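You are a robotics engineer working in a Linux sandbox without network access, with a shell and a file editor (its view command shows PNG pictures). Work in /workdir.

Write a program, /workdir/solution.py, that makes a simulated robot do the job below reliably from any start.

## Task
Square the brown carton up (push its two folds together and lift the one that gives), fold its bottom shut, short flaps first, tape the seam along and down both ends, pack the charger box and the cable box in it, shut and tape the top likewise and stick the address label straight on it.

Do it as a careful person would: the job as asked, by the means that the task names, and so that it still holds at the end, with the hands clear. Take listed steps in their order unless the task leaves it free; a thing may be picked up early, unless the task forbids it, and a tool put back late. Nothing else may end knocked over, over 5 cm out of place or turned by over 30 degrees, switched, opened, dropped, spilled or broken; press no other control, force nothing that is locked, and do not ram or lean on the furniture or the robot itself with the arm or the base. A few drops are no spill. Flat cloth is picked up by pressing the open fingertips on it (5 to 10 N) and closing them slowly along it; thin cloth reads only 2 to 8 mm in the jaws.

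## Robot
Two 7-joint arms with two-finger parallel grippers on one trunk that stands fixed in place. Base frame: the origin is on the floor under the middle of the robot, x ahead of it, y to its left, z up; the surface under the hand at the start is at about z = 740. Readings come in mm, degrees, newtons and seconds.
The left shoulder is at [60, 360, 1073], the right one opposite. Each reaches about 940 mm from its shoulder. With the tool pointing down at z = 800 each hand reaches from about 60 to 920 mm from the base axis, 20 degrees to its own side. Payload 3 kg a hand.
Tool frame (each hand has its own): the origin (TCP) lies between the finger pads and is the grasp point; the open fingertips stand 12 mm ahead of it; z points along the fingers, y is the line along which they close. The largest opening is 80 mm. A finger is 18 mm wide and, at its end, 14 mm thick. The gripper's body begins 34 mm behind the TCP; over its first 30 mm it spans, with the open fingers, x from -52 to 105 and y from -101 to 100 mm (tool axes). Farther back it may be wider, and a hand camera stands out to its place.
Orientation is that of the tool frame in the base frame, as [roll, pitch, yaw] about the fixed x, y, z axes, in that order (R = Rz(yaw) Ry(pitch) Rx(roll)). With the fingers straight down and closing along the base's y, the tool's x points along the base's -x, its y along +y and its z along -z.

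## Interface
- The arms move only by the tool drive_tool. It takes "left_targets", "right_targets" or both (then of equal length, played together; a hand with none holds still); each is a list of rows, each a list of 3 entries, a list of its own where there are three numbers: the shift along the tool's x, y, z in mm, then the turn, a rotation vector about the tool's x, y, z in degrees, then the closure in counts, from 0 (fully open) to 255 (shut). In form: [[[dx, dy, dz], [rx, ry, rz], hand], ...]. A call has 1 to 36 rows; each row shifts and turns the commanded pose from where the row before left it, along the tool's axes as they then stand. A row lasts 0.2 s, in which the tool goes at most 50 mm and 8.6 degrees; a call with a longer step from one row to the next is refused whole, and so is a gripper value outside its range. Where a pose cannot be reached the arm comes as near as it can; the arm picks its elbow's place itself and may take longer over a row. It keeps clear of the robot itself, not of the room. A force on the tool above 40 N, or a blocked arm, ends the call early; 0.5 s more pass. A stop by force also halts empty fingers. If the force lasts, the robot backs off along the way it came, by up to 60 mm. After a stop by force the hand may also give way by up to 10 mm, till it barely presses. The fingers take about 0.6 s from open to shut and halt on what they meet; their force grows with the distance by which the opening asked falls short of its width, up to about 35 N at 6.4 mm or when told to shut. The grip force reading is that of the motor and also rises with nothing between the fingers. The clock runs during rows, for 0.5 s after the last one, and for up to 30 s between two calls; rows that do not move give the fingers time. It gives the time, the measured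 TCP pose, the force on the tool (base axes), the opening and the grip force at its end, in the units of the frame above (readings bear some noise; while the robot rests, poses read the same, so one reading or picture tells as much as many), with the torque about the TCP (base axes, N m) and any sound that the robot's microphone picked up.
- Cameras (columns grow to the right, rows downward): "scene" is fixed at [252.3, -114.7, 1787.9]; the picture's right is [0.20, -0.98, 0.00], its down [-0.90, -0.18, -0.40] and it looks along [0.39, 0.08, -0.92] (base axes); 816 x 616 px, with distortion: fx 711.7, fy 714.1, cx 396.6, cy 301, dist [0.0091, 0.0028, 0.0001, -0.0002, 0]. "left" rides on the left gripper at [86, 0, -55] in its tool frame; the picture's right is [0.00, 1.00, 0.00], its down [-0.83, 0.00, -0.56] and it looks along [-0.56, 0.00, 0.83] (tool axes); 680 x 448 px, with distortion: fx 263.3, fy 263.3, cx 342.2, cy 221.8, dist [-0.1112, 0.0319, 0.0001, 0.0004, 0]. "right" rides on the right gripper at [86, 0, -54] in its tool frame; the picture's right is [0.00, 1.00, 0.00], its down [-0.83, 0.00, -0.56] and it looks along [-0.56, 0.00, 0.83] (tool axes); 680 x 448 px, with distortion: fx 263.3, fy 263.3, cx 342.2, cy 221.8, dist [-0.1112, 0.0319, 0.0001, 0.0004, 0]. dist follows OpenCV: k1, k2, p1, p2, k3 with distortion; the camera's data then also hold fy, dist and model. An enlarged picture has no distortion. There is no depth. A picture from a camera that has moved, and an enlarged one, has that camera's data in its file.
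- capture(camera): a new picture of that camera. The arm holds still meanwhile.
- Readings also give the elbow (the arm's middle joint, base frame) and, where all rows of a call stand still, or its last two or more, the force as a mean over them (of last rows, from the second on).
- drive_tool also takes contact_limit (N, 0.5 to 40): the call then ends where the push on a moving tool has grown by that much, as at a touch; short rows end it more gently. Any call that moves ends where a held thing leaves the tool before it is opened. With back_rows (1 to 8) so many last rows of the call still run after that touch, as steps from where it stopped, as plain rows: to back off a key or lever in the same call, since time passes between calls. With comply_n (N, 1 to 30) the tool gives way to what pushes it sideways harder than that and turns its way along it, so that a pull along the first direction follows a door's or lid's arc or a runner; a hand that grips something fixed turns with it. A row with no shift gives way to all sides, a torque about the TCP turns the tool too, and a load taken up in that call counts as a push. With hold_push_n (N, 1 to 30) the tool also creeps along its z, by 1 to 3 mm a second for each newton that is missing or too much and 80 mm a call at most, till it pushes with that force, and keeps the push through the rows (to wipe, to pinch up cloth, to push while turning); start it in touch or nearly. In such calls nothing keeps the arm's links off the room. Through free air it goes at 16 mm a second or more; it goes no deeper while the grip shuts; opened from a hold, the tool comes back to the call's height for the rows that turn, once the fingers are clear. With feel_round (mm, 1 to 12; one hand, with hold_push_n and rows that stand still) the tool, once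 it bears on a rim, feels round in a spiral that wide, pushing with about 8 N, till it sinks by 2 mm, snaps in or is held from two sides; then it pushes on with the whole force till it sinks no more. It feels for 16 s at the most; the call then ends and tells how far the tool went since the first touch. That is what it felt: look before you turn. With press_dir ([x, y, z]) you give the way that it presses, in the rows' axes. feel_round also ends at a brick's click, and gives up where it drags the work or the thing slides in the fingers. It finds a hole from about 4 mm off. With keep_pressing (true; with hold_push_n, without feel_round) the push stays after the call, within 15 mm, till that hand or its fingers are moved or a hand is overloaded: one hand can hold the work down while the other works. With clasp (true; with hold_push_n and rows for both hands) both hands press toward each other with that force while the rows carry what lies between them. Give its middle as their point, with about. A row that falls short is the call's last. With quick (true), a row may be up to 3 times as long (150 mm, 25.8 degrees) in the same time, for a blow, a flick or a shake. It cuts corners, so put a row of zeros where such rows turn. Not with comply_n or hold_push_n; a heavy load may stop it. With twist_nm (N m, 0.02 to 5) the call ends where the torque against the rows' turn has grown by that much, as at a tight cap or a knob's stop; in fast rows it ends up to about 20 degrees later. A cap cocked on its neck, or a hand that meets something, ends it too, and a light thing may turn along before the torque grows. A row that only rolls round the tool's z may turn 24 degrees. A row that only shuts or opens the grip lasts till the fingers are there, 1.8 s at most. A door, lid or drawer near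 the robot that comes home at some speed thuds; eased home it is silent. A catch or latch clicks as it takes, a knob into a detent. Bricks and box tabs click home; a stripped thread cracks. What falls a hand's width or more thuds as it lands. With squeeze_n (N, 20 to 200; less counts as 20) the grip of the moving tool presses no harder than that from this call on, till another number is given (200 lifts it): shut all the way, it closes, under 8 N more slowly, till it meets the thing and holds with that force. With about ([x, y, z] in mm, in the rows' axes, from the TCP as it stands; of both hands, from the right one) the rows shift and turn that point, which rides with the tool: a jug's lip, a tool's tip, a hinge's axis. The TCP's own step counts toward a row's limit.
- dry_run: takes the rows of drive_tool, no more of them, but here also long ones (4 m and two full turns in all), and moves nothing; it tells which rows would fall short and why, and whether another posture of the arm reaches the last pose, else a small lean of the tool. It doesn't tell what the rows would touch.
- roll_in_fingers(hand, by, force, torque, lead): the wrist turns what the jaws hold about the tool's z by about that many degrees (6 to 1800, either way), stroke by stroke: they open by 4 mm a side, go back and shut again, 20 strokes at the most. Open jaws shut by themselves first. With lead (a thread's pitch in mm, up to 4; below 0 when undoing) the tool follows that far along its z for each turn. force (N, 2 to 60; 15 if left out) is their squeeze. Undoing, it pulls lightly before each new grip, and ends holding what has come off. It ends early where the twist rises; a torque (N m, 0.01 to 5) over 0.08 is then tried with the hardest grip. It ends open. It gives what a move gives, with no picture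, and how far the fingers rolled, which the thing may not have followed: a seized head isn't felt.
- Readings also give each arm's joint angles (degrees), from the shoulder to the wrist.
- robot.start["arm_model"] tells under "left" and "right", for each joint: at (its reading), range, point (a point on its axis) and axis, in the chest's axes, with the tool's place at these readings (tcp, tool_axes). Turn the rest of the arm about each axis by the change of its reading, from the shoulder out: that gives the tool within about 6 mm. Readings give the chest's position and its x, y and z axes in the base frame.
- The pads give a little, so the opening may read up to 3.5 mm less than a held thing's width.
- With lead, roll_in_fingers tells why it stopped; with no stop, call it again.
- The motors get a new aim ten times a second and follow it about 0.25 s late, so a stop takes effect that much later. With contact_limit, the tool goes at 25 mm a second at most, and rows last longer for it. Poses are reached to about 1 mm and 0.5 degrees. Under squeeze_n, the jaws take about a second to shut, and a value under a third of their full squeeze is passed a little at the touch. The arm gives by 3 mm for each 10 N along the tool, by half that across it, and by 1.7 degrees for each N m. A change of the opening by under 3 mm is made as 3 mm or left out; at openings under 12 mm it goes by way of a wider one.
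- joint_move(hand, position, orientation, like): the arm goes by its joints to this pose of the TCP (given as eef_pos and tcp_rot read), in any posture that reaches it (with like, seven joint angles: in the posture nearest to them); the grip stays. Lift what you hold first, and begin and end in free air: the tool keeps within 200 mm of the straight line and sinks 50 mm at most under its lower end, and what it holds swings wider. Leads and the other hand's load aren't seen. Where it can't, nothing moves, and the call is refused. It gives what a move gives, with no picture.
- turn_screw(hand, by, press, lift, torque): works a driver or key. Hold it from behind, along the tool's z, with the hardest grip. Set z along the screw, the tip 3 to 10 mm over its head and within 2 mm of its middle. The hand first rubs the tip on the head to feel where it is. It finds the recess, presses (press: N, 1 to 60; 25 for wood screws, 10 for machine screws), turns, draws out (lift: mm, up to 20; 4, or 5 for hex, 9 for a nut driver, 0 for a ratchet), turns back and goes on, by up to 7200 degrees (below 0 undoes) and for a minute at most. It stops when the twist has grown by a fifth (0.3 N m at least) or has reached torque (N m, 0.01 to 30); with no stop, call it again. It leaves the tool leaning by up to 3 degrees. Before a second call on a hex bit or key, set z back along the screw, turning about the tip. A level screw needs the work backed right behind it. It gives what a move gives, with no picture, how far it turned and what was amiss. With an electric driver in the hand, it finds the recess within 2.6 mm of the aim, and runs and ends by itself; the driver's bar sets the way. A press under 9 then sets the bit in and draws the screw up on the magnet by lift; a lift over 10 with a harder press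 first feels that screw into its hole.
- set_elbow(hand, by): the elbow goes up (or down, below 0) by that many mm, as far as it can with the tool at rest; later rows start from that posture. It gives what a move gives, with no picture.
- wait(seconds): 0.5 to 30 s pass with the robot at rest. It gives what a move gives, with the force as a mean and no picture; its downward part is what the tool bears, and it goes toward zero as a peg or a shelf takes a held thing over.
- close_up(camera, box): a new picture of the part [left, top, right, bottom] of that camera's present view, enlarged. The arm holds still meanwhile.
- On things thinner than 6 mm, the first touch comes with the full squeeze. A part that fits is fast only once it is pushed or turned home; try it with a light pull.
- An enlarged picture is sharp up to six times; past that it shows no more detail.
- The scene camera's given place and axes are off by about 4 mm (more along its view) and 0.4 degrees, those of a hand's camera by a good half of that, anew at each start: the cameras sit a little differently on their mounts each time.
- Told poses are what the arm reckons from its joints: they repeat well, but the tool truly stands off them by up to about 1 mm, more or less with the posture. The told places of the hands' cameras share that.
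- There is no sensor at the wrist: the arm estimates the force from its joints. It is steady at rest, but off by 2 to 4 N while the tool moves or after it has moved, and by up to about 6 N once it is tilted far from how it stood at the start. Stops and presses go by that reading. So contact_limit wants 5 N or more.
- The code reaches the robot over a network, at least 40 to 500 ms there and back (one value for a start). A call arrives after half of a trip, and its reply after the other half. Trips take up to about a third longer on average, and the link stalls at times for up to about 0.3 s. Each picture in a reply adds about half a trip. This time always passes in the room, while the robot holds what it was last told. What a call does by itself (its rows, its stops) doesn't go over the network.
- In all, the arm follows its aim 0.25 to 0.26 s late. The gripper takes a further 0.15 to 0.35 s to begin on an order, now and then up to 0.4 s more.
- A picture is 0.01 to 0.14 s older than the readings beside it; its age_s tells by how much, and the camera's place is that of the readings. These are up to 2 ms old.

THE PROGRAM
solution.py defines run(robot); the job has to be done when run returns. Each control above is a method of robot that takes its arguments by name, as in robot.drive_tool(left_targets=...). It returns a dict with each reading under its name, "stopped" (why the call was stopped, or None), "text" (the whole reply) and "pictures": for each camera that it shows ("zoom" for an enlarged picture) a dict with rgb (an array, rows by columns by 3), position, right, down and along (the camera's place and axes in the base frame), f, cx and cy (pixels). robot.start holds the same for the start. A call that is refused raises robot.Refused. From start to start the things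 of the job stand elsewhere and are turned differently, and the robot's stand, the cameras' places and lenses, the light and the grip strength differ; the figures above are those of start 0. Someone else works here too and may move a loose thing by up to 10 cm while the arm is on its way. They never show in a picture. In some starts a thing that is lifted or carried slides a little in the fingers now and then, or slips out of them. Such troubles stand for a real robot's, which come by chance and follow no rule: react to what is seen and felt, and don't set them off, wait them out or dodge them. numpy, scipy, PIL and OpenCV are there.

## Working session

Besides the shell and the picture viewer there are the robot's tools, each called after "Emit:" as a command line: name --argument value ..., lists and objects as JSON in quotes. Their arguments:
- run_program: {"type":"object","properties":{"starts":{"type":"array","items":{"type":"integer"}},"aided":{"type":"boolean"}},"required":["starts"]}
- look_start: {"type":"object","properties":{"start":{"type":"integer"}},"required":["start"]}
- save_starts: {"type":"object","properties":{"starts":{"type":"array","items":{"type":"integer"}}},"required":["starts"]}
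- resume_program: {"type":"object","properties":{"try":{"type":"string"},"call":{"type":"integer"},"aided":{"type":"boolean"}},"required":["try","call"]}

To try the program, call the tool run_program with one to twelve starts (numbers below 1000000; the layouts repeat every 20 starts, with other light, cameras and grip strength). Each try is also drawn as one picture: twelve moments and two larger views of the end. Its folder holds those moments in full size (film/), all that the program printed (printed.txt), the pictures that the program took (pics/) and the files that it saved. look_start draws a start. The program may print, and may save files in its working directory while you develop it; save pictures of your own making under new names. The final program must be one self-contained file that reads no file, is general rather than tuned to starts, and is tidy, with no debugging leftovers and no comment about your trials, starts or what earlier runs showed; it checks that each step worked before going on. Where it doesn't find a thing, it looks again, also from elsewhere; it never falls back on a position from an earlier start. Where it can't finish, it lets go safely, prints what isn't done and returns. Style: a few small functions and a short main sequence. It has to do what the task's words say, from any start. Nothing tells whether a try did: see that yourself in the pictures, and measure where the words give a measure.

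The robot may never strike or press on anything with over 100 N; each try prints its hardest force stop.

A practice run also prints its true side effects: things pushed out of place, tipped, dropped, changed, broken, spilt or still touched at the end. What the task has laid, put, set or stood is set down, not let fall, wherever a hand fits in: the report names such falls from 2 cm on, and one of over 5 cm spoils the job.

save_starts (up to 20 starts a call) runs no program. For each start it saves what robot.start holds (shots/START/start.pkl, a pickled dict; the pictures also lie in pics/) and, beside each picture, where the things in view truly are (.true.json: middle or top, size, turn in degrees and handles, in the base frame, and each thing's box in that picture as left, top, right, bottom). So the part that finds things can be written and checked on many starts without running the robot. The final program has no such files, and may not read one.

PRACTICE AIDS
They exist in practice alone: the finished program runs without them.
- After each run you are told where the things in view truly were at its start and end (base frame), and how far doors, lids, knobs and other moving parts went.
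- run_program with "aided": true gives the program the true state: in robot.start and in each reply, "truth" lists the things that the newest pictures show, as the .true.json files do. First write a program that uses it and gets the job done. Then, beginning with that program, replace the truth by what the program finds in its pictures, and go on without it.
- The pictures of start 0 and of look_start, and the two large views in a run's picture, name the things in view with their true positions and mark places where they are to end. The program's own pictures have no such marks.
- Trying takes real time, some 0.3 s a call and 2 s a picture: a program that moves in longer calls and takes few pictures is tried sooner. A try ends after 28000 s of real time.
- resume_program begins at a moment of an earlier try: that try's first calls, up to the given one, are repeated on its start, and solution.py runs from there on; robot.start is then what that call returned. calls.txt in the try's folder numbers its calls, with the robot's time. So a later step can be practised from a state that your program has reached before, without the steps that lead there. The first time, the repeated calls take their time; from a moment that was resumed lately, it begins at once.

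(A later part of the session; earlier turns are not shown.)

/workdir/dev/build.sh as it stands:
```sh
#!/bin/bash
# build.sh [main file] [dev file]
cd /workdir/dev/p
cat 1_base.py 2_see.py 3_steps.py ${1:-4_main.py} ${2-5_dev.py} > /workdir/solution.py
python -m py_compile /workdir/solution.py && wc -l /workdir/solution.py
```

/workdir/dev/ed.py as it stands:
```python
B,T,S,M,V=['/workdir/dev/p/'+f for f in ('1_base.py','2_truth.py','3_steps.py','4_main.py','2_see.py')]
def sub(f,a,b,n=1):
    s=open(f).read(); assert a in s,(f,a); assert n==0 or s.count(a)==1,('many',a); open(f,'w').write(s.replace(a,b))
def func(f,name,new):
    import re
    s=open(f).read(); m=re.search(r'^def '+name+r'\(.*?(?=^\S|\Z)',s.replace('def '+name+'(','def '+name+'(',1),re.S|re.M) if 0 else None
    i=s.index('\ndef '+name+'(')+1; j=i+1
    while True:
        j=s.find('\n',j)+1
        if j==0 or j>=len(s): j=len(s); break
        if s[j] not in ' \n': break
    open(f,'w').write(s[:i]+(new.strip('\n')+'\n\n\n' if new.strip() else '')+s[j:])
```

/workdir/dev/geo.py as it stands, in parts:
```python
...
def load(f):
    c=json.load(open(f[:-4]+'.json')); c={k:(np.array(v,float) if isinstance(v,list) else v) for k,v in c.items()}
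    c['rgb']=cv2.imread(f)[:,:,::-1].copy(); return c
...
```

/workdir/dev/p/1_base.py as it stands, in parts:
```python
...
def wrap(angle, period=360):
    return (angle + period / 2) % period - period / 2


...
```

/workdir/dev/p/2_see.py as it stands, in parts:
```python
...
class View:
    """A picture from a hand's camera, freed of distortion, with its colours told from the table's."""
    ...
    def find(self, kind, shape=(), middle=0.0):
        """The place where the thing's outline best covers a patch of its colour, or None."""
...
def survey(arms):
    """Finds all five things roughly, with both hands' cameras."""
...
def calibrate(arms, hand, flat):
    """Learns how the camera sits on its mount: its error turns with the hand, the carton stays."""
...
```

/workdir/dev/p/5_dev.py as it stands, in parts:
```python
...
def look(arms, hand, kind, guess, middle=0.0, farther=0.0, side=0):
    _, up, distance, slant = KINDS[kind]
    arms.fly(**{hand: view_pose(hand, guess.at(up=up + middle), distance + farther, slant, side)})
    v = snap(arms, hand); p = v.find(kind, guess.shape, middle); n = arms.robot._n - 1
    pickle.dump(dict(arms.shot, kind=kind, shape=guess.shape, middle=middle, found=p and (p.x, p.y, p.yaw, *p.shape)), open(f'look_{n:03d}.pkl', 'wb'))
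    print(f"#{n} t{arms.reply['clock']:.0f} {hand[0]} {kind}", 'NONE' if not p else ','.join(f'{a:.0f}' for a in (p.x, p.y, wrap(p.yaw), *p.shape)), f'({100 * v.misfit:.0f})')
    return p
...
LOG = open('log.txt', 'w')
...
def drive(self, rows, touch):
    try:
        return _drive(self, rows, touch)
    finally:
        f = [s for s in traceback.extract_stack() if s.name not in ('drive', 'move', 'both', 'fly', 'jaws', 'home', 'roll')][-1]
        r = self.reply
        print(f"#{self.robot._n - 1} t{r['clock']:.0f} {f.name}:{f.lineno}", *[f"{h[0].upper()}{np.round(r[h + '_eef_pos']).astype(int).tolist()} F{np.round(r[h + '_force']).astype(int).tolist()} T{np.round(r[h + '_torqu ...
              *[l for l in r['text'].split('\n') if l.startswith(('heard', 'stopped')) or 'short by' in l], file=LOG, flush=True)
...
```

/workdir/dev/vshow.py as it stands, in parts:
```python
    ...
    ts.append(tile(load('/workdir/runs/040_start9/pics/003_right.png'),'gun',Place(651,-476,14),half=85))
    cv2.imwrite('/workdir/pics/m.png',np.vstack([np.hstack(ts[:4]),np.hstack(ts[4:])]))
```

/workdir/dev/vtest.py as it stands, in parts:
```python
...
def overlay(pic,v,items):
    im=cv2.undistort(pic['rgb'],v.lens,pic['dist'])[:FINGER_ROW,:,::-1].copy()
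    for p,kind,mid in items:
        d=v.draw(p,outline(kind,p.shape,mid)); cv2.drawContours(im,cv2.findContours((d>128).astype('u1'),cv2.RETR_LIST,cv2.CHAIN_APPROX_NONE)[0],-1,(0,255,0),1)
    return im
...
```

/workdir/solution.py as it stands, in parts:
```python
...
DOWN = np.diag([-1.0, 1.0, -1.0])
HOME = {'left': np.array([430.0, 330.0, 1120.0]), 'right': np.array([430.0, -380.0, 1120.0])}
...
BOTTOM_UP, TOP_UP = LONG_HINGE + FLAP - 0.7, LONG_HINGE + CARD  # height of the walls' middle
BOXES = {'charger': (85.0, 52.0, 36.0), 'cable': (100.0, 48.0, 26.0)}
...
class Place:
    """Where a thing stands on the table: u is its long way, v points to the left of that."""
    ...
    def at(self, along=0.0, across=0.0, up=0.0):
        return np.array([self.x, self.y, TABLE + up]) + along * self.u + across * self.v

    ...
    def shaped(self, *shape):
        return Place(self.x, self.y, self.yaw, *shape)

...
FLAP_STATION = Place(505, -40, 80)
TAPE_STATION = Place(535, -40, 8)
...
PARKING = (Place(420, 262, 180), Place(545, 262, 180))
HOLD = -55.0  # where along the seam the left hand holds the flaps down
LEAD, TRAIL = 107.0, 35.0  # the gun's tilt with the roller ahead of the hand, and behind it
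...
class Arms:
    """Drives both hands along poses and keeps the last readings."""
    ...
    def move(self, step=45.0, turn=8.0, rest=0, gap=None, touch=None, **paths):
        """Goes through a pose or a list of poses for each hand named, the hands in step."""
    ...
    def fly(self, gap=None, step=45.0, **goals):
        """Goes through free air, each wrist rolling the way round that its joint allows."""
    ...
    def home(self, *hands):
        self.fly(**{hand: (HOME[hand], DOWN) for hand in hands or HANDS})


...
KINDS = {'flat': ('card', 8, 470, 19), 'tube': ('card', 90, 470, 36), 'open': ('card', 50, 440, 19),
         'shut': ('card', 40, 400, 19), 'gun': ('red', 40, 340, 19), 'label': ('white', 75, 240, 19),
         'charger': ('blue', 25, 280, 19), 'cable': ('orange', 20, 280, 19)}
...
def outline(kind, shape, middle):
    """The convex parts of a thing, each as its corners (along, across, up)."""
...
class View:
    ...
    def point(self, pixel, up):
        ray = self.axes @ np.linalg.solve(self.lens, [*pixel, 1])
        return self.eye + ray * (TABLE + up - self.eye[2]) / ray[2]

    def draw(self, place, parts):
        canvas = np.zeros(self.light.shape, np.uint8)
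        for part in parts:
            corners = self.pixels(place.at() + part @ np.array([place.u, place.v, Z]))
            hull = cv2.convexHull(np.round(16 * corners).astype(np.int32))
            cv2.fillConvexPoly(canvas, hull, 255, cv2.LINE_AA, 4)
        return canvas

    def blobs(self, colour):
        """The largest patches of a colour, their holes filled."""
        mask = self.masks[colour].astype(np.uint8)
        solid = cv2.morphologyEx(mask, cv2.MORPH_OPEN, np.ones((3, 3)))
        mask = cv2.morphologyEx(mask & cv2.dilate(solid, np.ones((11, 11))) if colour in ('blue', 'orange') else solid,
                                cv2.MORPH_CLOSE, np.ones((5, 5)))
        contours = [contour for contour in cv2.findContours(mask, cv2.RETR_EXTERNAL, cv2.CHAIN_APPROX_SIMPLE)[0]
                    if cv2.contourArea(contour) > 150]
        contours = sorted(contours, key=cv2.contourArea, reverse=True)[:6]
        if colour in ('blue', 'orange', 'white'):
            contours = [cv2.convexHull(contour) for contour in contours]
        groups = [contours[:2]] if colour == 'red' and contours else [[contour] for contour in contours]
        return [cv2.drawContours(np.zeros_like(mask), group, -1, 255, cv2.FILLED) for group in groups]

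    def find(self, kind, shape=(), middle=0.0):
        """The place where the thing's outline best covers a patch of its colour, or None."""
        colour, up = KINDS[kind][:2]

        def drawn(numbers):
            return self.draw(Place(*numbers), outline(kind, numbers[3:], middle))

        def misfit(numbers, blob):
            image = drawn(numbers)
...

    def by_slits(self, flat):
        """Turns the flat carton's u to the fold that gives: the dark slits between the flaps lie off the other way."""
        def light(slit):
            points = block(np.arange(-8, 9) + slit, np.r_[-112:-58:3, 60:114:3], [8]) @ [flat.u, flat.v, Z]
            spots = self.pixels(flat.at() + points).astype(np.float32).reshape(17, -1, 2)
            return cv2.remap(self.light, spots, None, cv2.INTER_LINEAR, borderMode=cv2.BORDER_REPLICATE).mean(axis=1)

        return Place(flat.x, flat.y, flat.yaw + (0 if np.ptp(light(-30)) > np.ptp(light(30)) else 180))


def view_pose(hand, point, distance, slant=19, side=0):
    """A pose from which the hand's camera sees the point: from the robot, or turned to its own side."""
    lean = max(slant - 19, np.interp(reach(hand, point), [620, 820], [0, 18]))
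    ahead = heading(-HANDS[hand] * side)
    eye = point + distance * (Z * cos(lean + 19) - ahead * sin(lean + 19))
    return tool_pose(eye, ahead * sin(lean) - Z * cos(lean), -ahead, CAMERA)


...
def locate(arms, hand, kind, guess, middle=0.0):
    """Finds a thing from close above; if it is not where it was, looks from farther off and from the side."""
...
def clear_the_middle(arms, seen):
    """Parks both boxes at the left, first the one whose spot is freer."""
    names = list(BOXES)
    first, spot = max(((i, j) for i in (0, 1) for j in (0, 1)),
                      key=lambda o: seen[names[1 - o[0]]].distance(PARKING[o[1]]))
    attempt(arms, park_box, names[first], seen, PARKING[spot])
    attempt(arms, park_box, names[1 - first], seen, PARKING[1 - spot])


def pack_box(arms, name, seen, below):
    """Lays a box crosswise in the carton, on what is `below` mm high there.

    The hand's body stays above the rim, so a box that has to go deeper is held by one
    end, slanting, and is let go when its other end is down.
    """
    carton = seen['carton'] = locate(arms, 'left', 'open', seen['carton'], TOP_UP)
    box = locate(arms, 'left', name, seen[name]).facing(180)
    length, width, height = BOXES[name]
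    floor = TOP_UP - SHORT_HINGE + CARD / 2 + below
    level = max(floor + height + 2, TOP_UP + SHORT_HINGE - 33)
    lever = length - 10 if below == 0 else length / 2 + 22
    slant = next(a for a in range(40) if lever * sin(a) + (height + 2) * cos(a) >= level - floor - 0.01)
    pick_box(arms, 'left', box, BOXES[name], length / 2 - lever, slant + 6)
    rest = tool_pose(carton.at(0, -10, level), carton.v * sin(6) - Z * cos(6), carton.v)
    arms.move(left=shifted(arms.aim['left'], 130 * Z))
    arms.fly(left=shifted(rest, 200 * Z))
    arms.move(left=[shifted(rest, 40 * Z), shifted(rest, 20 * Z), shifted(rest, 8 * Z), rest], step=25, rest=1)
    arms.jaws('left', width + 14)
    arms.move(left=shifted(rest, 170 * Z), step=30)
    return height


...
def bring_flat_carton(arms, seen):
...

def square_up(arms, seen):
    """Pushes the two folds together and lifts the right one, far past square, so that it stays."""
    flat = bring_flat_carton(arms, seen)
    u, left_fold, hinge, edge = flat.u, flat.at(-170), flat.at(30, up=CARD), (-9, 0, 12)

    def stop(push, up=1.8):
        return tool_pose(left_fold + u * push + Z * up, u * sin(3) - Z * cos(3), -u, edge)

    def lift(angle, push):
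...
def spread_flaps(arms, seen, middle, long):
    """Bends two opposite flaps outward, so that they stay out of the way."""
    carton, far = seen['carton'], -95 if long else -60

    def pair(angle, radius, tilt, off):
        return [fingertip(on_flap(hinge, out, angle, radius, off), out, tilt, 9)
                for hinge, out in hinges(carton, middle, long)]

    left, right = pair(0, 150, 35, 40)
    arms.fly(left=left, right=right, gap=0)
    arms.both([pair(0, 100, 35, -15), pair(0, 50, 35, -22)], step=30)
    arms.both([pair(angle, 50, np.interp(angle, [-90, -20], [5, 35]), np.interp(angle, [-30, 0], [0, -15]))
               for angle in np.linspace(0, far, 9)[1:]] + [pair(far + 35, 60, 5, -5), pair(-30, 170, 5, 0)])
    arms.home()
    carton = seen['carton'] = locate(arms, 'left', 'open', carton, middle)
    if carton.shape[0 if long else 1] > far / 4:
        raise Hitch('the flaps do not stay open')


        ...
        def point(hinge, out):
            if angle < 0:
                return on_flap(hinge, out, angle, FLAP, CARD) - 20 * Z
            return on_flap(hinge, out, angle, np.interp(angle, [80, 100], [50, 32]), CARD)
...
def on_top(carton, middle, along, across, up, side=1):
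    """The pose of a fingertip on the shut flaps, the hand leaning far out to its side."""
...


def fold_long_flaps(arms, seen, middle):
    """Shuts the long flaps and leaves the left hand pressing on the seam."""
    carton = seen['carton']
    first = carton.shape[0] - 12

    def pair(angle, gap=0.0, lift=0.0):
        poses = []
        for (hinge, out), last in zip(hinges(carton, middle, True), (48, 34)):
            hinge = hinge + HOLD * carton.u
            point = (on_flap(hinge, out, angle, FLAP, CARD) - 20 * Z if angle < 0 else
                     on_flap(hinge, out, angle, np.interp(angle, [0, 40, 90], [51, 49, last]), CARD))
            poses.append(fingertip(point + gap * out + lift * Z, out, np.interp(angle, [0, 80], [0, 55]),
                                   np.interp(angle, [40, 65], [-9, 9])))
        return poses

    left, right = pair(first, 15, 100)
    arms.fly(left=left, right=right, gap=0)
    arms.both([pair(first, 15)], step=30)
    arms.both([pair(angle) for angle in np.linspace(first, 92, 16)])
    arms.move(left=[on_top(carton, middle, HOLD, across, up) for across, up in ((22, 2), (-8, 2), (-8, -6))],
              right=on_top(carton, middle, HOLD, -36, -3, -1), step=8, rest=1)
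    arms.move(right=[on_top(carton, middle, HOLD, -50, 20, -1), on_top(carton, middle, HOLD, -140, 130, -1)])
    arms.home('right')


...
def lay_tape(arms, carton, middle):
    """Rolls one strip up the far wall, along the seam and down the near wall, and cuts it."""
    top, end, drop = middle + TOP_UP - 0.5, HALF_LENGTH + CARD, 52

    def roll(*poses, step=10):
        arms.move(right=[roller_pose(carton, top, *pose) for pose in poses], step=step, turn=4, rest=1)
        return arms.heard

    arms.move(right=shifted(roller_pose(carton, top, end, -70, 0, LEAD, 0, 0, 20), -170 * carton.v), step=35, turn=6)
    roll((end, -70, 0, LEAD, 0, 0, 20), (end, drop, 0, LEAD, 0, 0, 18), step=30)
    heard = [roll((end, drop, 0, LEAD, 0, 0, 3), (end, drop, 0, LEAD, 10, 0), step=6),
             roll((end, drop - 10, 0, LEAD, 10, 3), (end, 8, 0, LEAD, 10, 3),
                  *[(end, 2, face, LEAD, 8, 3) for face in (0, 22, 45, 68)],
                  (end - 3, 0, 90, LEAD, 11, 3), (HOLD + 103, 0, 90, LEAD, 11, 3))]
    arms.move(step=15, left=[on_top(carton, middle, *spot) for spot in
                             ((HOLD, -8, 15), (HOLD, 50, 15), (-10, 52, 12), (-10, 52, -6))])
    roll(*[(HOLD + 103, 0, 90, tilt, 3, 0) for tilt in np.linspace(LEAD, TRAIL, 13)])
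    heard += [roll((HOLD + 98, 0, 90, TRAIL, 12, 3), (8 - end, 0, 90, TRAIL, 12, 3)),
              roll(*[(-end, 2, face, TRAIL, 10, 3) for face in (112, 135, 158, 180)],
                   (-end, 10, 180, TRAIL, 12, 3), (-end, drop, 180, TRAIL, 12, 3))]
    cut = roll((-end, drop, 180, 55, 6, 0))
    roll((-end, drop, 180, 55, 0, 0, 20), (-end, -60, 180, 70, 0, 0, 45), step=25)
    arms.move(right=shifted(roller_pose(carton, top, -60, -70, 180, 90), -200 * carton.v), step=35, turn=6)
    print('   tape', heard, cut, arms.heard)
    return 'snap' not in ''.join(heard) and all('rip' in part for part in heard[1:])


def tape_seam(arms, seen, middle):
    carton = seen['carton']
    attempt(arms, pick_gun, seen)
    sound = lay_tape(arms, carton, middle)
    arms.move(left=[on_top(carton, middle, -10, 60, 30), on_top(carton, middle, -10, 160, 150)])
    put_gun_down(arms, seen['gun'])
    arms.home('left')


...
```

View /workdir/runs/041_start9/film.png

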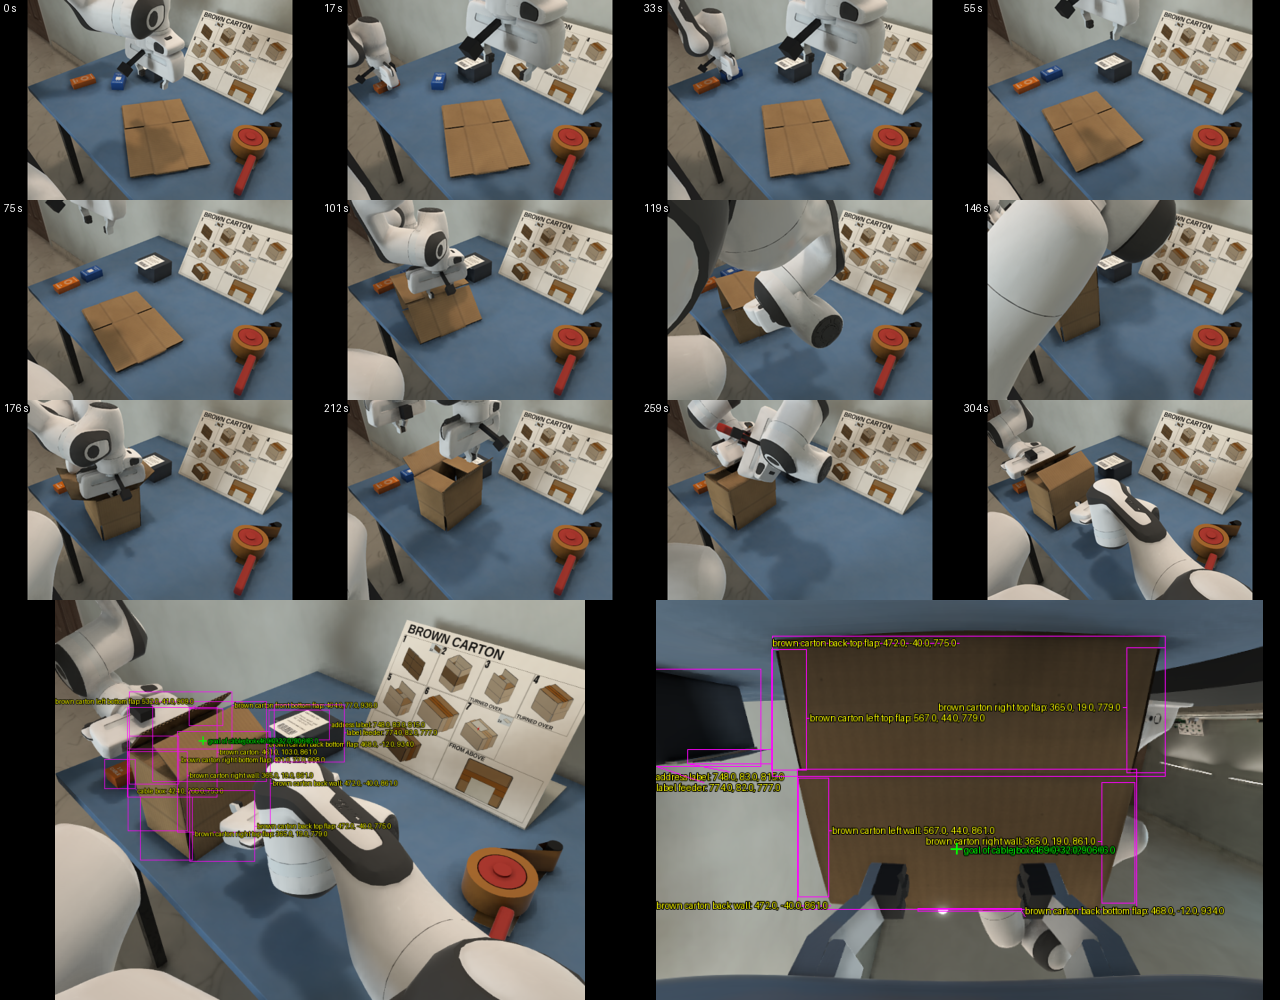

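```bash
cd /workdir/dev
cat > p/4_main.py <<'E'


def attempt(arms, step, *details):
    return step(arms, *details)


JOB = [
    ('clearing the middle of the table', clear_the_middle),
    ('setting up the cameras', check_cameras),
    ('squaring the carton', square_up),
    ('standing it bottom up', stand_bottom_up),
    ('opening the long bottom flaps', spread_flaps, BOTTOM_UP, True),
    ('folding the short bottom flaps', fold_short_flaps, BOTTOM_UP),
    ('turning it for the tape', swing, BOTTOM_UP, TAPE_STATION),
    ('folding the long bottom flaps', fold_long_flaps, BOTTOM_UP),
    ('taking the tape gun', pick_gun),
    ('taping the bottom', tape_seam, BOTTOM_UP),
    ('turning the carton over', turn_over),
    ('opening the long top flaps', spread_flaps, TOP_UP, True),
    ('turning it for packing', swing, TOP_UP, FLAP_STATION),
    ('opening the short top flaps', spread_flaps, TOP_UP, False),
    ('packing the charger box', pack_box, 'charger', 0),
    ('packing the cable box', pack_box, 'cable', BOXES['charger'][2]),
    ('folding the short top flaps', fold_short_flaps, TOP_UP),
    ('turning it for the tape again', swing, TOP_UP, TAPE_STATION),
    ('folding the long top flaps', fold_long_flaps, TOP_UP),
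    ('taking the tape gun again', pick_gun),
    ('taping the top', tape_seam, TOP_UP),
    ('sticking the label on', stick_label)]


def run(robot):
    arms = Arms(robot)
    seen = survey(arms)
    for _, step, *details in JOB:
        attempt(arms, step, seen, *details)
E
python - <<'E'
from ed import *
sub(S,"def pack_box(arms, name, seen, below)","def pack_box(arms, seen, name, below)")
sub(S,"    return height\n","")
sub(S,"    attempt(arms, park_box, names[1 - first], seen, PARKING[1 - spot])\n","    attempt(arms, park_box, names[1 - first], seen, PARKING[1 - spot])\n    arms.home('left')\n")
sub(S,"def square_up(",'''def check_cameras(arms, seen):
    flat = bring_flat_carton(arms, seen)
    arms.home('right')
    calibrate(arms, 'left', flat)
    arms.home('left')
    calibrate(arms, 'right', flat)


def square_up(''')
sub(S,"    attempt(arms, pick_gun, seen)\n","")
sub(S,"""    heard = [roll((end, drop, 0, LEAD, 0, 0, 3), (end, drop, 0, LEAD, 10, 0), step=6),
             roll((end, drop - 10, 0, LEAD, 10, 3), (end, 8, 0, LEAD, 10, 3),
                  *[(end, 2, face, LEAD, 8, 3) for face in (0, 22, 45, 68)],
                  (end - 3, 0, 90, LEAD, 11, 3), (HOLD + 103, 0, 90, LEAD, 11, 3))]
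""","""    heard = [roll((end, drop, 0, LEAD, 0, 0, 3), (end, drop, 0, LEAD, 10, 0), step=6),
             roll((end, drop - 10, 0, LEAD, 9, 3), (end, 4, 0, LEAD, 9, 3)),
             roll((end, 0, 0, LEAD, 0, 3), (end, 0, 45, LEAD, 0, 3, 8), (end - 4, 0, 90, LEAD, 0, 3, 10),
                  (end - 5, 0, 90, LEAD, 12, 1)),
             roll((end - 10, 0, 90, LEAD, 12, 3), (HOLD + 103, 0, 90, LEAD, 12, 3))]
""")
sub(S,"((22, 2), (-8, 2), (-8, -6))","((22, 2), (-6, 2), (-6, -8))")
sub(S,"((HOLD, -8, 15), (HOLD, 50, 15)","((HOLD, -6, 15), (HOLD, 50, 15)")
D='/workdir/dev/p/5_dev.py'
s=open(D).read().replace("arms.robot._n - 1","arms.robot._n - 1 + BASE").replace("self.robot._n - 1","self.robot._n - 1 + BASE")
s+='''BASE, STATE, STOP = 0, None, 99
def run(robot):
    arms = Arms(robot)
    if STATE:
        import base64
        first, seen, aim, arms.gap, arms.camera_offset, extra = pickle.loads(base64.b64decode(STATE))
        seen = {k: Place(*v) for k, v in seen.items()}; arms.aim.update(aim); arms.__dict__.update(extra)
    else:
        first, seen = 0, survey(arms)
    for i, (name, step, *details) in list(enumerate(JOB))[first:STOP + 1]:
        n = robot._n - 1 + BASE
        extra = {k: v for k, v in arms.__dict__.items() if k in ('load',)}
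        pickle.dump((i, {k: (p.x, p.y, p.yaw, *p.shape) for k, p in seen.items()}, arms.aim, arms.gap, arms.camera_offset, extra), open(f'state_{n:03d}.pkl', 'wb'))
        print(f'== {i} {step.__name__} @{n}'); print(f'== {i} {name} @{n}', file=LOG)
        if i == STOP: break
        try:
            attempt(arms, step, seen, *details)
        except Hitch as e:
            print('HITCH', [f'{s.name}:{s.lineno}' for s in traceback.extract_tb(e.__traceback__)][2:5], e); return
'''
open(D,'w').write(s)
E
cat > res.sh <<'E'
#!/bin/bash
# res.sh TRYNUMBER CALL [STOP]
/workdir/dev/build.sh
f=$(ls /workdir/runs/$1_*/state_$(printf %03d $2).pkl)
echo "BASE, STOP, STATE = $2, ${3:-99}, '$(base64 -w0 $f)'" >> /workdir/solution.py
E
chmod +x res.sh; python - <<'E'
from vtest import *
d=pickle.load(open('/workdir/runs/041_start9/look_094.pkl','rb')); c=Place(*d['found']); print(d['found'])
aim={'left':on_top(c,BOTTOM_UP,HOLD,-8,-6),'right':(HOME['right'],DOWN)}
seen=dict(carton=d['found'],gun=(650,-477,14),label=(745,84,-2),cable=(420,262,180),charger=(545,262,180))
pickle.dump((8,seen,aim,dict(left=0,right=0),dict(left=np.array([-.4,-1.1,0]),right=np.array([.7,-.2,0])),{}),open('/workdir/runs/041_start9/state_100.pkl','wb'))
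E
./res.sh 041 100 12; cat >> ../solution.py <<'E'
_pg=pick_gun
def pg(arms,seen):
    arms.move(left=on_top(seen['carton'],BOTTOM_UP,HOLD,-7,-8)); _pg(arms,seen)
JOB[8]=('gun',pg)
E
```

```text
(np.float64(536.5871480592232), np.float64(-42.858311602820336), np.float64(7.455317855546289), np.float64(-39.86311584652674), np.float64(46.29773937827857))
914 /workdir/solution.py
```

Emit:
resume_program --try "041_start9" --call 100 --aided true

```text
start 9: the program ran to its end; ended at 339 s after 47 calls; force stops 0; side effects: none; picture: runs/042_start9/film.png
truly, at the start (base frame, mm): brown carton middle [564.0, -154.0, 742.0], turned -123.0 degrees; charger box middle [603.0, 125.0, 758.0], turned 133.0 degrees; brown carton inside top [527.0, -130.0, 813.0], turned -123.0 degrees; cable box middle [490.0, 240.0, 753.0], turned -102.0 degrees; address label middle [748.0, 83.0, 815.0], turned -93.0 degrees; brown carton back wall middle [489.0, -271.0, 751.0], turned to 178.0 degrees (shut 90.0, open 0.0); brown carton back bottom flap middle [416.0, -225.0, 751.0], turned to 0.0 degrees (shut 90.0, open 0.0); brown carton right wall middle [473.0, -297.0, 744.0], turned to 2.0 degrees (shut 90.0, open 0.0); brown carton left wall middle [581.0, -128.0, 748.0], turned to 2.0 degrees (shut 90.0, open 0.0); brown carton right bottom flap middle [403.0, -252.0, 744.0], turned to -0.0 degrees (shut 90.0, open 0.0); brown carton front bottom flap middle [492.0, -107.0, 742.0], turned to 0.0 degrees (shut 90.0, open 0.0); brown carton back top flap middle [562.0, -318.0, 751.0], turned to 0.0 degrees (shut 90.0, open 0.0); brown carton left bottom flap middle [511.0, -84.0, 748.0], turned to 0.0 degrees (shut 90.0, open 0.0); brown carton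 right top flap middle [542.0, -341.0, 744.0], turned to -0.0 degrees (shut 90.0, open 0.0); brown carton front top flap middle [637.0, -200.0, 742.0], turned to 0.0 degrees (shut 90.0, open 0.0); brown carton left top flap middle [650.0, -173.0, 748.0], turned to 0.0 degrees (shut 90.0, open 0.0)
truly, at the end (base frame, mm): brown carton middle [524.0, 26.0, 792.0], turned 5.0 degrees; charger box middle [548.0, 261.0, 758.0], turned 89.0 degrees; brown carton inside top [530.0, -45.0, 748.0], turned 5.0 degrees; cable box middle [424.0, 262.0, 753.0], turned -90.0 degrees; address label middle [748.0, 83.0, 815.0], turned -93.0 degrees; brown carton left top flap middle [432.0, -55.0, 875.0], turned to -0.0 degrees (shut 90.0, open 0.0); brown carton front top flap middle [521.0, 50.0, 869.0], turned to -42.2 degrees (shut 90.0, open 0.0); brown carton back top flap middle [546.0, -141.0, 869.0], turned to -44.0 degrees (shut 90.0, open 0.0); brown carton right top flap middle [635.0, -35.0, 875.0], turned to 0.0 degrees (shut 90.0, open 0.0); brown carton left wall middle [432.0, -55.0, 792.0], turned to 87.4 degrees (shut 90.0, open 0.0); brown carton back wall middle [543.0, -116.0, 792.0], turned to 92.6 degrees (shut 90.0, open 0.0); red tape gun middle [653.0, -477.0, 769.0], turned 15.0 degrees; brown carton right wall middle [635.0, -36.0, 792.0], turned to 87.4 degrees (shut 90.0, open 0.0)
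truly, parts that move: brown carton back wall turns from 90 (shut) to 0 (open) degrees: 178 at the start, 45 to 178 on the way, 92.6 at the end; brown carton back bottom flap turns from 90 (shut) to 0 (open) degrees: 0 at the start, -55.8 to 90.4 on the way, 90.2 at the end; brown carton right wall turns from 90 (shut) to 0 (open) degrees: 2 at the start, 2 to 135 on the way, 87.4 at the end; brown carton left wall turns from 90 (shut) to 0 (open) degrees: 2 at the start, 2 to 135 on the way, 87.4 at the end; brown carton right bottom flap turns from 90 (shut) to 0 (open) degrees: -0 at the start, -0 to 157.9 on the way, 90 at the end; brown carton front bottom flap turns from 90 (shut) to 0 (open) degrees: 0 at the start, -64.7 to 90.4 on the way, 90.3 at the end; brown carton back top flap turns from 90 (shut) to 0 (open) degrees: 0 at the start, -44 to 1.7 on the way, -44 at the end; brown carton left bottom flap turns from 90 (shut) to 0 (open) degrees: 0 at the start, 0 to 153.3 on the way, 90 at the end
== 8 pg @100
#103 t227 r gun 650,-477,15 (6)
== 9 tape_seam @107
   tape ['', 'heard: rip', 'heard: rip', 'heard: rip', 'heard: rip, rip, rip', 'heard: rip, rip'] heard: rip, rip heard: snap
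== 10 turn_over @128
#130 t297 l shut 535,-43,5 (6)
#141 t324 l open 533,-44,5,3,6 (4)
== 11 spread_flaps @141
#147 t339 l open 522,-43,107,-25,-11 (12)
== 12 swing @147
```

```bash
cd /workdir; sed -n '/^== 9/,/^== 11/p' runs/042_start9/log.txt | cut -c1-170; cat > dev/looks.py <<'E'
from vtest import *
ims=[]
for f in sys.argv[1:]:
    r,n=f.split(':'); d=pickle.load(open(glob.glob(f'/workdir/runs/{r}_*/look_{int(n):03d}.pkl')[0],'rb')); v=View(d['pic'],d['offset']); p=v.find(d['kind'],d['shape'],d['middle'])
    im=overlay(d['pic'],v,[(p,d['kind'],d['middle'])] if p else [])[:,130:550].copy(); cv2.putText(im,f,(3,14),0,.5,(0,255,255)); ims.append(im)
    print(f,d['kind'],p and np.round([p.x,p.y,wrap(p.yaw),*p.shape]),round(v.misfit,3))
k=min(4,len(ims)); ims+=[0*ims[0]]*(-len(ims)%k)
cv2.imwrite('/workdir/pics/m.png',np.vstack([np.hstack(ims[i:i+k]) for i in range(0,len(ims),k)]))
E
cd dev; python looks.py 041:58 041:68 041:76 041:83 041:94 042:130 042:141 042:147
```

```text
== 9 taping the bottom @107
#108 t240 lay_tape:756 R[779,-184,1156] F[-1,-3,-4] T[-0.1,-0.2,-0.1] o22
#109 t243 lay_tape:757 R[756,-16,1032] F[0,-2,-3] T[-0.1,-0.1,0.0] o22
#110 t245 lay_tape:758 R[728,-20,1039] F[6,0,-3] T[0.1,-1.1,-0.1] o22
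#111 t247 lay_tape:759 R[728,-21,1087] F[5,-1,-4] T[0.0,-1.0,-0.2] o22 heard: rip
#112 t249 lay_tape:760 R[727,-20,1097] F[3,-3,13] T[-0.2,0.6,0.0] o22 heard: rip
#113 t251 lay_tape:762 R[674,-26,1096] F[3,-1,10] T[-0.1,0.8,0.2] o22 heard: rip
#114 t254 lay_tape:763 L[520,12,927] F[0,2,13] T[0.1,-0.0,0.1] o0
#115 t262 lay_tape:765 R[450,-56,1064] F[2,1,4] T[0.0,-0.6,0.3] o22 heard: rip, rip
#116 t263 lay_tape:765 R[446,-56,1060] F[2,-1,4] T[-0.1,-0.8,0.2] o22 heard: rip
#117 t267 lay_tape:766 R[296,-76,1051] F[2,0,6] T[-0.0,-1.1,0.1] o23 heard: rip, rip, rip
#118 t270 lay_tape:767 R[294,-76,1005] F[-2,-3,8] T[0.2,-1.8,-0.0] o28 heard: rip, rip
#119 t272 lay_tape:769 R[348,-69,1043] F[-1,0,13] T[0.0,-2.0,-0.1] o32 heard: rip, rip
#120 t274 lay_tape:770 R[345,-70,1163] F[-2,0,-5] T[0.0,-0.0,-0.2] o22 heard: rip
#121 t277 lay_tape:771 R[526,-247,1173] F[1,-1,-3] T[-0.1,0.0,0.4] o22 heard: snap
#122 t278 tape_seam:779 L[505,119,1077] F[1,3,0] T[-0.1,0.0,-0.0] o0
#123 t283 put_gun_down:726 R[538,-447,1024] F[0,0,-4] T[-0.1,0.3,0.0] o22
#124 t286 put_gun_down:727 R[604,-508,765] F[-1,1,-1] T[-0.2,-0.3,0.1] o22
#125 t288 put_gun_down:728 R[603,-507,765] F[1,0,0] T[-0.1,0.1,0.0] o70
#126 t290 put_gun_down:729 R[603,-508,913] F[0,1,-1] T[-0.0,0.0,0.1] o70
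#127 t292 put_gun_down:730 R[429,-382,1117] F[1,0,0] T[0.1,-0.0,0.0] o70
#128 t295 tape_seam:781 L[430,331,1119] F[0,-3,-1] T[0.3,-0.1,-0.0] o0
== 10 turning the carton over @128
#129 t297 look:877 L[490,-42,1223] F[0,1,-2] T[-0.2,-0.0,0.0] o0
#131 t302 tip_over:565 L[521,104,978] F[1,3,1] T[0.2,0.1,0.1] o51 R[547,-192,975] F[0,-1,1] T[0.1,-0.3,0.0] o50
#132 t303 tip_over:566 L[525,55,847] F[0,3,1] T[0.2,-0.1,0.1] o51 R[543,-143,844] F[-1,-2,1] T[0.0,-0.2,-0.1] o50
#133 t305 tip_over:567 L[529,43,848] F[1,14,-2] T[-0.2,0.0,0.2] o51 R[542,-130,844] F[-2,-15,1] T[0.1,-0.2,0.2] o50
#134 t313 tip_over:568 L[526,42,828] F[-3,14,-1] T[-0.0,0.0,-0.2] o51 R[544,-132,824] F[4,-12,0] T[-0.0,-0.2,0.0] o50
#135 t314 tip_over:568 L[527,42,819] F[-4,14,0] T[0.0,-0.1,0.0] o51 R[544,-131,816] F[3,-11,1] T[-0.2,-0.2,-0.1] o50
#136 t315 tip_over:569 L[527,43,812] F[-4,15,6] T[-0.0,0.0,0.2] o51 R[543,-131,810] F[2,-12,9] T[0.1,-0.2,0.1] o50
#137 t317 tip_over:570 L[525,55,811] F[0,1,0] T[0.2,-0.1,0.2] o51 R[542,-144,808] F[2,-1,1] T[0.1,-0.1,0.3] o50
#138 t318 tip_over:571 L[518,134,981] F[2,1,-1] T[0.1,0.1,0.0] o51 R[550,-222,978] F[0,-1,0] T[0.1,-0.1,-0.1] o50
#139 t322 tip_over:572 L[430,332,1119] F[0,-2,0] T[0.2,-0.0,-0.0] o51 R[429,-382,1116] F[-1,1,0] T[-0.1,0.0,0.2] o50
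#140 t324 look:877 L[476,-42,1204] F[-1,-1,-2] T[0.2,-0.1,0.1] o51
== 11 opening the long top flaps @141
041:58 tube [488. -39.  76.  92.] 0.087
041:68 open [453. -33.  76.   7.   3.] 0.05
041:76 open [449. -29.  76. -40.   2.] 0.039
041:83 open [449. -26.  76. -40.  39.] 0.036
041:94 open [537. -43.   7. -40.  46.] 0.035
042:130 shut [535. -43.   5.] 0.061
042:141 open [533. -44.   5.   3.   6.] 0.039
042:147 open [522. -43. 107. -25. -11.] 0.121
```

View /workdir/pics/m.png

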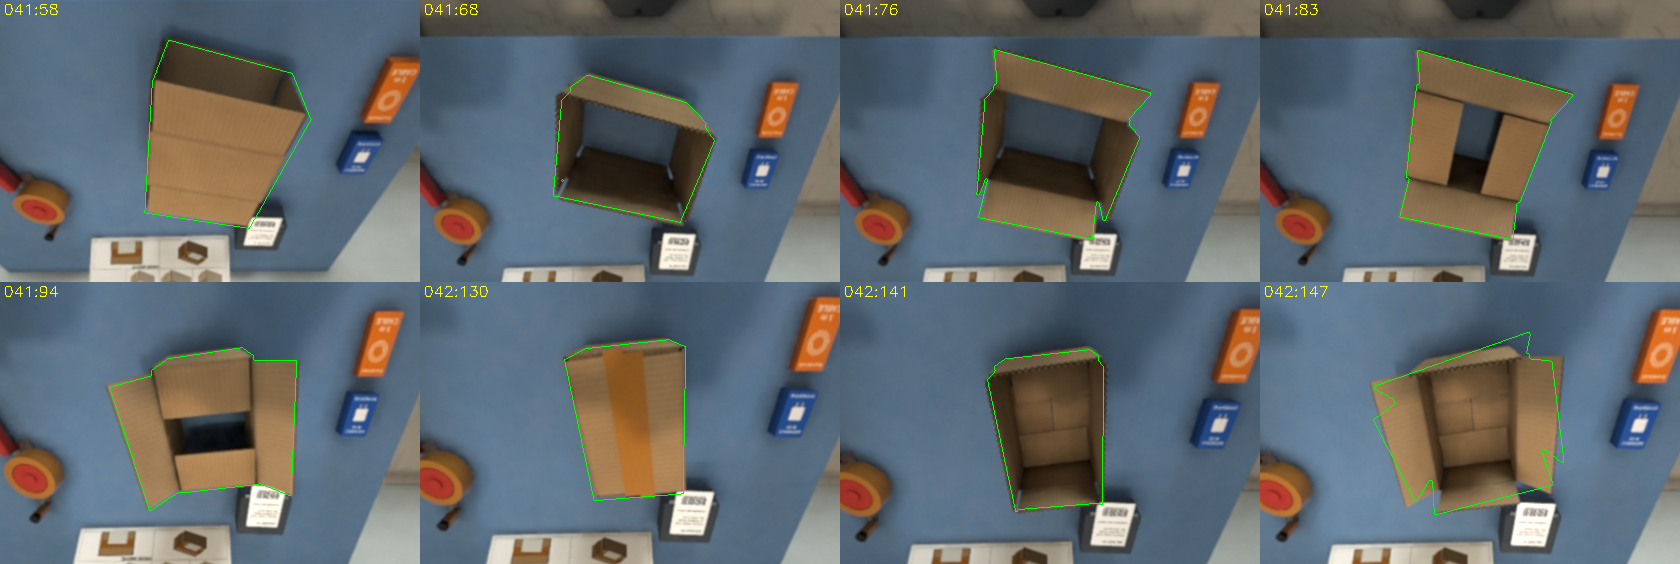

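```bash
cd /workdir/dev; python - <<'E'
from ed import *
s=open(V).read(); i=s.index("    def find("); j=s.index("    def by_slits")
open(V,'w').write(s[:i]+'''    def find(self, kind, guess=Place(0, 0, 0), middle=0.0):
        """The place where the thing's outline best covers a patch of its colour, or None."""
        colour, up = KINDS[kind][:2]

        def drawn(numbers):
            return self.draw(Place(*numbers), outline(kind, numbers[3:], middle))

        def misfit(numbers, blob):
            difference = cv2.blur(cv2.subtract(drawn(numbers), blob, dtype=cv2.CV_32F), (7, 7))
            return cv2.norm(difference, cv2.NORM_L2SQR) / cv2.norm(blob, cv2.NORM_L2SQR)

        def centre(image):
            sums = cv2.moments(image)
            return self.point(np.array([sums['m10'], sums['m01']]) / max(sums['m00'], 1), up + middle)[:2]

        def refined(numbers, blob):
            for size in (20, 6, 2):
                simplex = numbers + size * np.eye(len(numbers) + 1, len(numbers))
                numbers = minimize(misfit, numbers, (blob,), 'Nelder-Mead', options={
                    'initial_simplex': simplex, 'xatol': size / 20, 'fatol': 1, 'maxfev': 200}).x
            return misfit(numbers, blob), tuple(numbers)

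        fits = []
        for blob in self.blobs(colour):
            spot = centre(blob)
            starts = [np.r_[2 * spot - centre(drawn([*spot, yaw, *guess.shape])), yaw, guess.shape]
                      for yaw in guess.yaw + np.arange(0, 360, 15)]
            costs = [misfit(start, blob) for start in starts]
            fits += [refined(starts[i], blob) for i in {0, np.argmin(costs)} if costs[i] < 0.8]
        self.misfit, numbers = min(fits, default=(1, ()))
        if self.misfit > 0.1:
            return None
        return self.by_slits(Place(*numbers)) if kind == 'flat' else Place(*numbers)

'''+s[j:])
sub(V,"find(kind, guess.shape, middle)","find(kind, guess, middle)")
sub(V,"""if colour in ('blue', 'orange') else solid,
""","""if colour in ('blue', 'orange') else
                                cv2.dilate(solid, cv2.getStructuringElement(cv2.MORPH_CROSS, (3, 3))) if colour == 'card' else solid,
""")
D='/workdir/dev/p/5_dev.py'
sub(D,"v.find(kind, guess.shape, middle)","v.find(kind, guess, middle)"); sub(D,"shape=guess.shape,","shape=guess.shape, yaw=guess.yaw,"); sub(D,"100 * v.misfit:.0f","100 * v.misfit:.1f")
sub('looks.py',"d['shape'],d['middle'])","Place(0,0,d.get('yaw',7),*d['shape']),d['middle'])")
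sub(S,"""              roll(*[(-end, 2, face, TRAIL, 10, 3) for face in (112, 135, 158, 180)],
                   (-end, 10, 180, TRAIL, 12, 3), (-end, drop, 180, TRAIL, 12, 3))]
""","""              roll((-end, 0, 90, TRAIL, 0, 3), (-end, 0, 135, TRAIL, 0, 3, 10), (-end, 8, 180, TRAIL, 0, 3, 12),
                   (-end, 10, 180, TRAIL, 12, 1)),
              roll((-end, 14, 180, TRAIL, 12, 3), (-end, drop, 180, TRAIL, 12, 3))]
""")
sub(S,"roll((HOLD + 98, 0, 90, TRAIL, 12, 3), (8 - end, 0, 90, TRAIL, 12, 3))","roll((HOLD + 98, 0, 90, TRAIL, 12, 3), (4 - end, 0, 90, TRAIL, 12, 3))")
sub(S,"""    carton = seen['carton'] = locate(arms, 'left', 'open', carton, middle)
    if carton.shape[0 if long else 1] > far / 4:""","""    expected = carton.shaped(far / 2, 0) if long else carton.shaped(carton.shape[0], far / 2)
    carton = seen['carton'] = locate(arms, 'left', 'open', expected, middle)
    if carton.shape[0 if long else 1] > far / 4:""")
E
time python looks.py 041:6 041:16 041:47 041:102 041:58 041:68 041:76 041:83 041:94 042:130 042:141 042:147
./res.sh 042 107 19; cat >> ../solution.py <<'E'
def peek(arms, seen, middle):
    c=seen['carton']
    for sgn,hand in ((-1,'left'),):
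        tgt=c.at(sgn*103,0,middle+20); eye=tgt+sgn*c.u*130+Z*200+c.v*60; d=(tgt-eye)/np.linalg.norm(tgt-eye)
        arms.fly(left=view_pose('left',tgt,230,50)); arms.robot.close_up(camera='left',box=[220,60,460,240])
    arms.home('left')
_ts=tape_seam
def ts(arms,seen,m): _ts(arms,seen,m); peek(arms,seen,m)
JOB[9]=('tape',ts,BOTTOM_UP)
E
```

```text
041:6 cable [487. 242. -12.] 0.002
041:16 charger [599. 128.  43.] 0.003
041:47 flat [ 467. -112. -102.] 0.01
041:102 gun [ 650. -477.   14.] 0.008
041:58 tube [488. -36.  76.  94.] 0.025
041:68 open [452. -32.  76.   5.   2.] 0.018
041:76 open [451. -29.  77. -43.   1.] 0.008
041:83 open [451. -29.  76. -43.  31.] 0.003
041:94 open [536. -43.   7. -43.  64.] 0.004
042:130 shut [534. -43.   6.] 0.01
042:141 open [533. -44.   5.   3.   4.] 0.011
042:147 open [532. -44.   7. -42.   4.] 0.007
920 /workdir/solution.py
real	0m14.725s
user	0m14.557s
sys	0m0.212s
```

Emit:
resume_program --try "042_start9" --call 107 --aided true

```text
start 9: the program ran to its end; ended at 503 s after 115 calls; force stops 0; side effects: pc carton back top is still touched; pc carton front top is still touched; picture: runs/043_start9/film.png
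truly, at the start (base frame, mm): brown carton middle [564.0, -154.0, 742.0], turned -123.0 degrees; charger box middle [603.0, 125.0, 758.0], turned 133.0 degrees; brown carton inside top [527.0, -130.0, 813.0], turned -123.0 degrees; cable box middle [490.0, 240.0, 753.0], turned -102.0 degrees; address label middle [748.0, 83.0, 815.0], turned -93.0 degrees; brown carton back wall middle [489.0, -271.0, 751.0], turned to 178.0 degrees (shut 90.0, open 0.0); brown carton back bottom flap middle [416.0, -225.0, 751.0], turned to 0.0 degrees (shut 90.0, open 0.0); brown carton right wall middle [473.0, -297.0, 744.0], turned to 2.0 degrees (shut 90.0, open 0.0); brown carton left wall middle [581.0, -128.0, 748.0], turned to 2.0 degrees (shut 90.0, open 0.0); brown carton right bottom flap middle [403.0, -252.0, 744.0], turned to -0.0 degrees (shut 90.0, open 0.0); brown carton front bottom flap middle [492.0, -107.0, 742.0], turned to 0.0 degrees (shut 90.0, open 0.0); brown carton back top flap middle [562.0, -318.0, 751.0], turned to 0.0 degrees (shut 90.0, open 0.0); brown carton left bottom flap middle [511.0, -84.0, 748.0], turned to 0.0 degrees (shut 90.0, open 0.0); brown carton right top flap middle [542.0, -341.0, 744.0], turned to -0.0 degrees (shut 90.0, open 0.0); brown carton front top flap middle [637.0, -200.0, 742.0], turned to 0.0 degrees (shut 90.0, open 0.0); brown carton left top flap middle [650.0, -173.0, 748.0], turned to 0.0 degrees (shut 90.0, open 0.0)
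truly, at the end (base frame, mm): brown carton middle [524.0, 24.0, 792.0], turned 8.0 degrees; cable box middle [535.0, -33.0, 793.0], turned -171.0 degrees; address label middle [748.0, 83.0, 815.0], turned -93.0 degrees; brown carton left top flap middle [472.0, -54.0, 839.0], turned to 90.1 degrees (shut 90.0, open 0.0); brown carton front top flap middle [529.0, -11.0, 844.0], turned to 88.3 degrees (shut 90.0, open 0.0); brown carton back top flap middle [546.0, -81.0, 843.0], turned to 90.3 degrees (shut 90.0, open 0.0); brown carton left wall middle [437.0, -61.0, 792.0], turned to 87.4 degrees (shut 90.0, open 0.0); brown carton back wall middle [551.0, -117.0, 792.0], turned to 92.6 degrees (shut 90.0, open 0.0); brown carton right top flap middle [603.0, -38.0, 839.0], turned to 90.0 degrees (shut 90.0, open 0.0); brown carton front bottom flap middle [529.0, -11.0, 742.0], turned to 90.2 degrees (shut 90.0, open 0.0); brown carton back bottom flap middle [546.0, -81.0, 742.0], turned to 90.0 degrees (shut 90.0, open 0.0); brown carton right bottom flap middle [603.0, -38.0, 746.0], turned to 89.8 degrees (shut 90.0, open 0.0); brown carton right wall middle [638.0, -32.0, 792.0], turned to 87.4 degrees (shut 90.0, open 0.0); label feeder middle [774.0, 82.0, 777.0], turned -93.0 degrees; red tape gun middle [653.0, -478.0, 769.0], turned 14.0 degrees
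truly, parts that move: brown carton back wall turns from 90 (shut) to 0 (open) degrees: 178 at the start, 92.6 to 178 on the way, 92.6 at the end; brown carton back bottom flap turns from 90 (shut) to 0 (open) degrees: 0 at the start, 0 to 90.4 on the way, 90 at the end; brown carton right wall turns from 90 (shut) to 0 (open) degrees: 2 at the start, 2 to 87.4 on the way, 87.4 at the end; brown carton left wall turns from 90 (shut) to 0 (open) degrees: 2 at the start, 2 to 87.4 on the way, 87.4 at the end; brown carton right bottom flap turns from 90 (shut) to 0 (open) degrees: -0 at the start, -0 to 91.2 on the way, 89.8 at the end; brown carton front bottom flap turns from 90 (shut) to 0 (open) degrees: 0 at the start, 0 to 90.4 on the way, 90.2 at the end; brown carton back top flap turns from 90 (shut) to 0 (open) degrees: 0 at the start, -53.5 to 90.4 on the way, 90.3 at the end; brown carton left bottom flap turns from 90 (shut) to 0 (open) degrees: 0 at the start, 0 to 90.7 on the way, 89.8 at the end
== 9 ts @107
   tape ['', 'heard: rip', 'heard: rip', 'heard: rip', 'heard: rip, rip, rip', 'heard: rip', ''] heard: rip, snap 
== 10 turn_over @132
#134 t304 l shut 545,-43,10 (1.2)
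#145 t331 l open 541,-43,9,3,6 (1.4)
== 11 spread_flaps @145
#151 t347 l open 539,-42,11,-41,5 (0.8)
== 12 swing @151
#153 t350 l open 539,-43,11,-41,5 (0.9)
#164 t375 l open 500,-40,81,-39,2 (0.9)
== 13 spread_flaps @164
#170 t390 l open 501,-42,80,-40,-24 (0.9)
== 14 pack_box @170
#172 t392 l open 501,-41,80,-40,-24 (0.9)
#174 t396 l charger 546,261,179 (0.6)
== 15 pack_box @183
#185 t417 l open 500,-41,80,-40,-24 (0.9)
#187 t420 l cable 421,263,-180 (0.3)
== 16 fold_short_flaps @196
#198 t439 l open 500,-41,80,-40,-24 (0.9)
== 17 swing @203
#205 t460 l open 500,-41,79,-39,32 (1.0)
#216 t485 l open 534,-44,9,-39,54 (0.7)
== 18 fold_long_flaps @216
== 19 pick_gun @222
```

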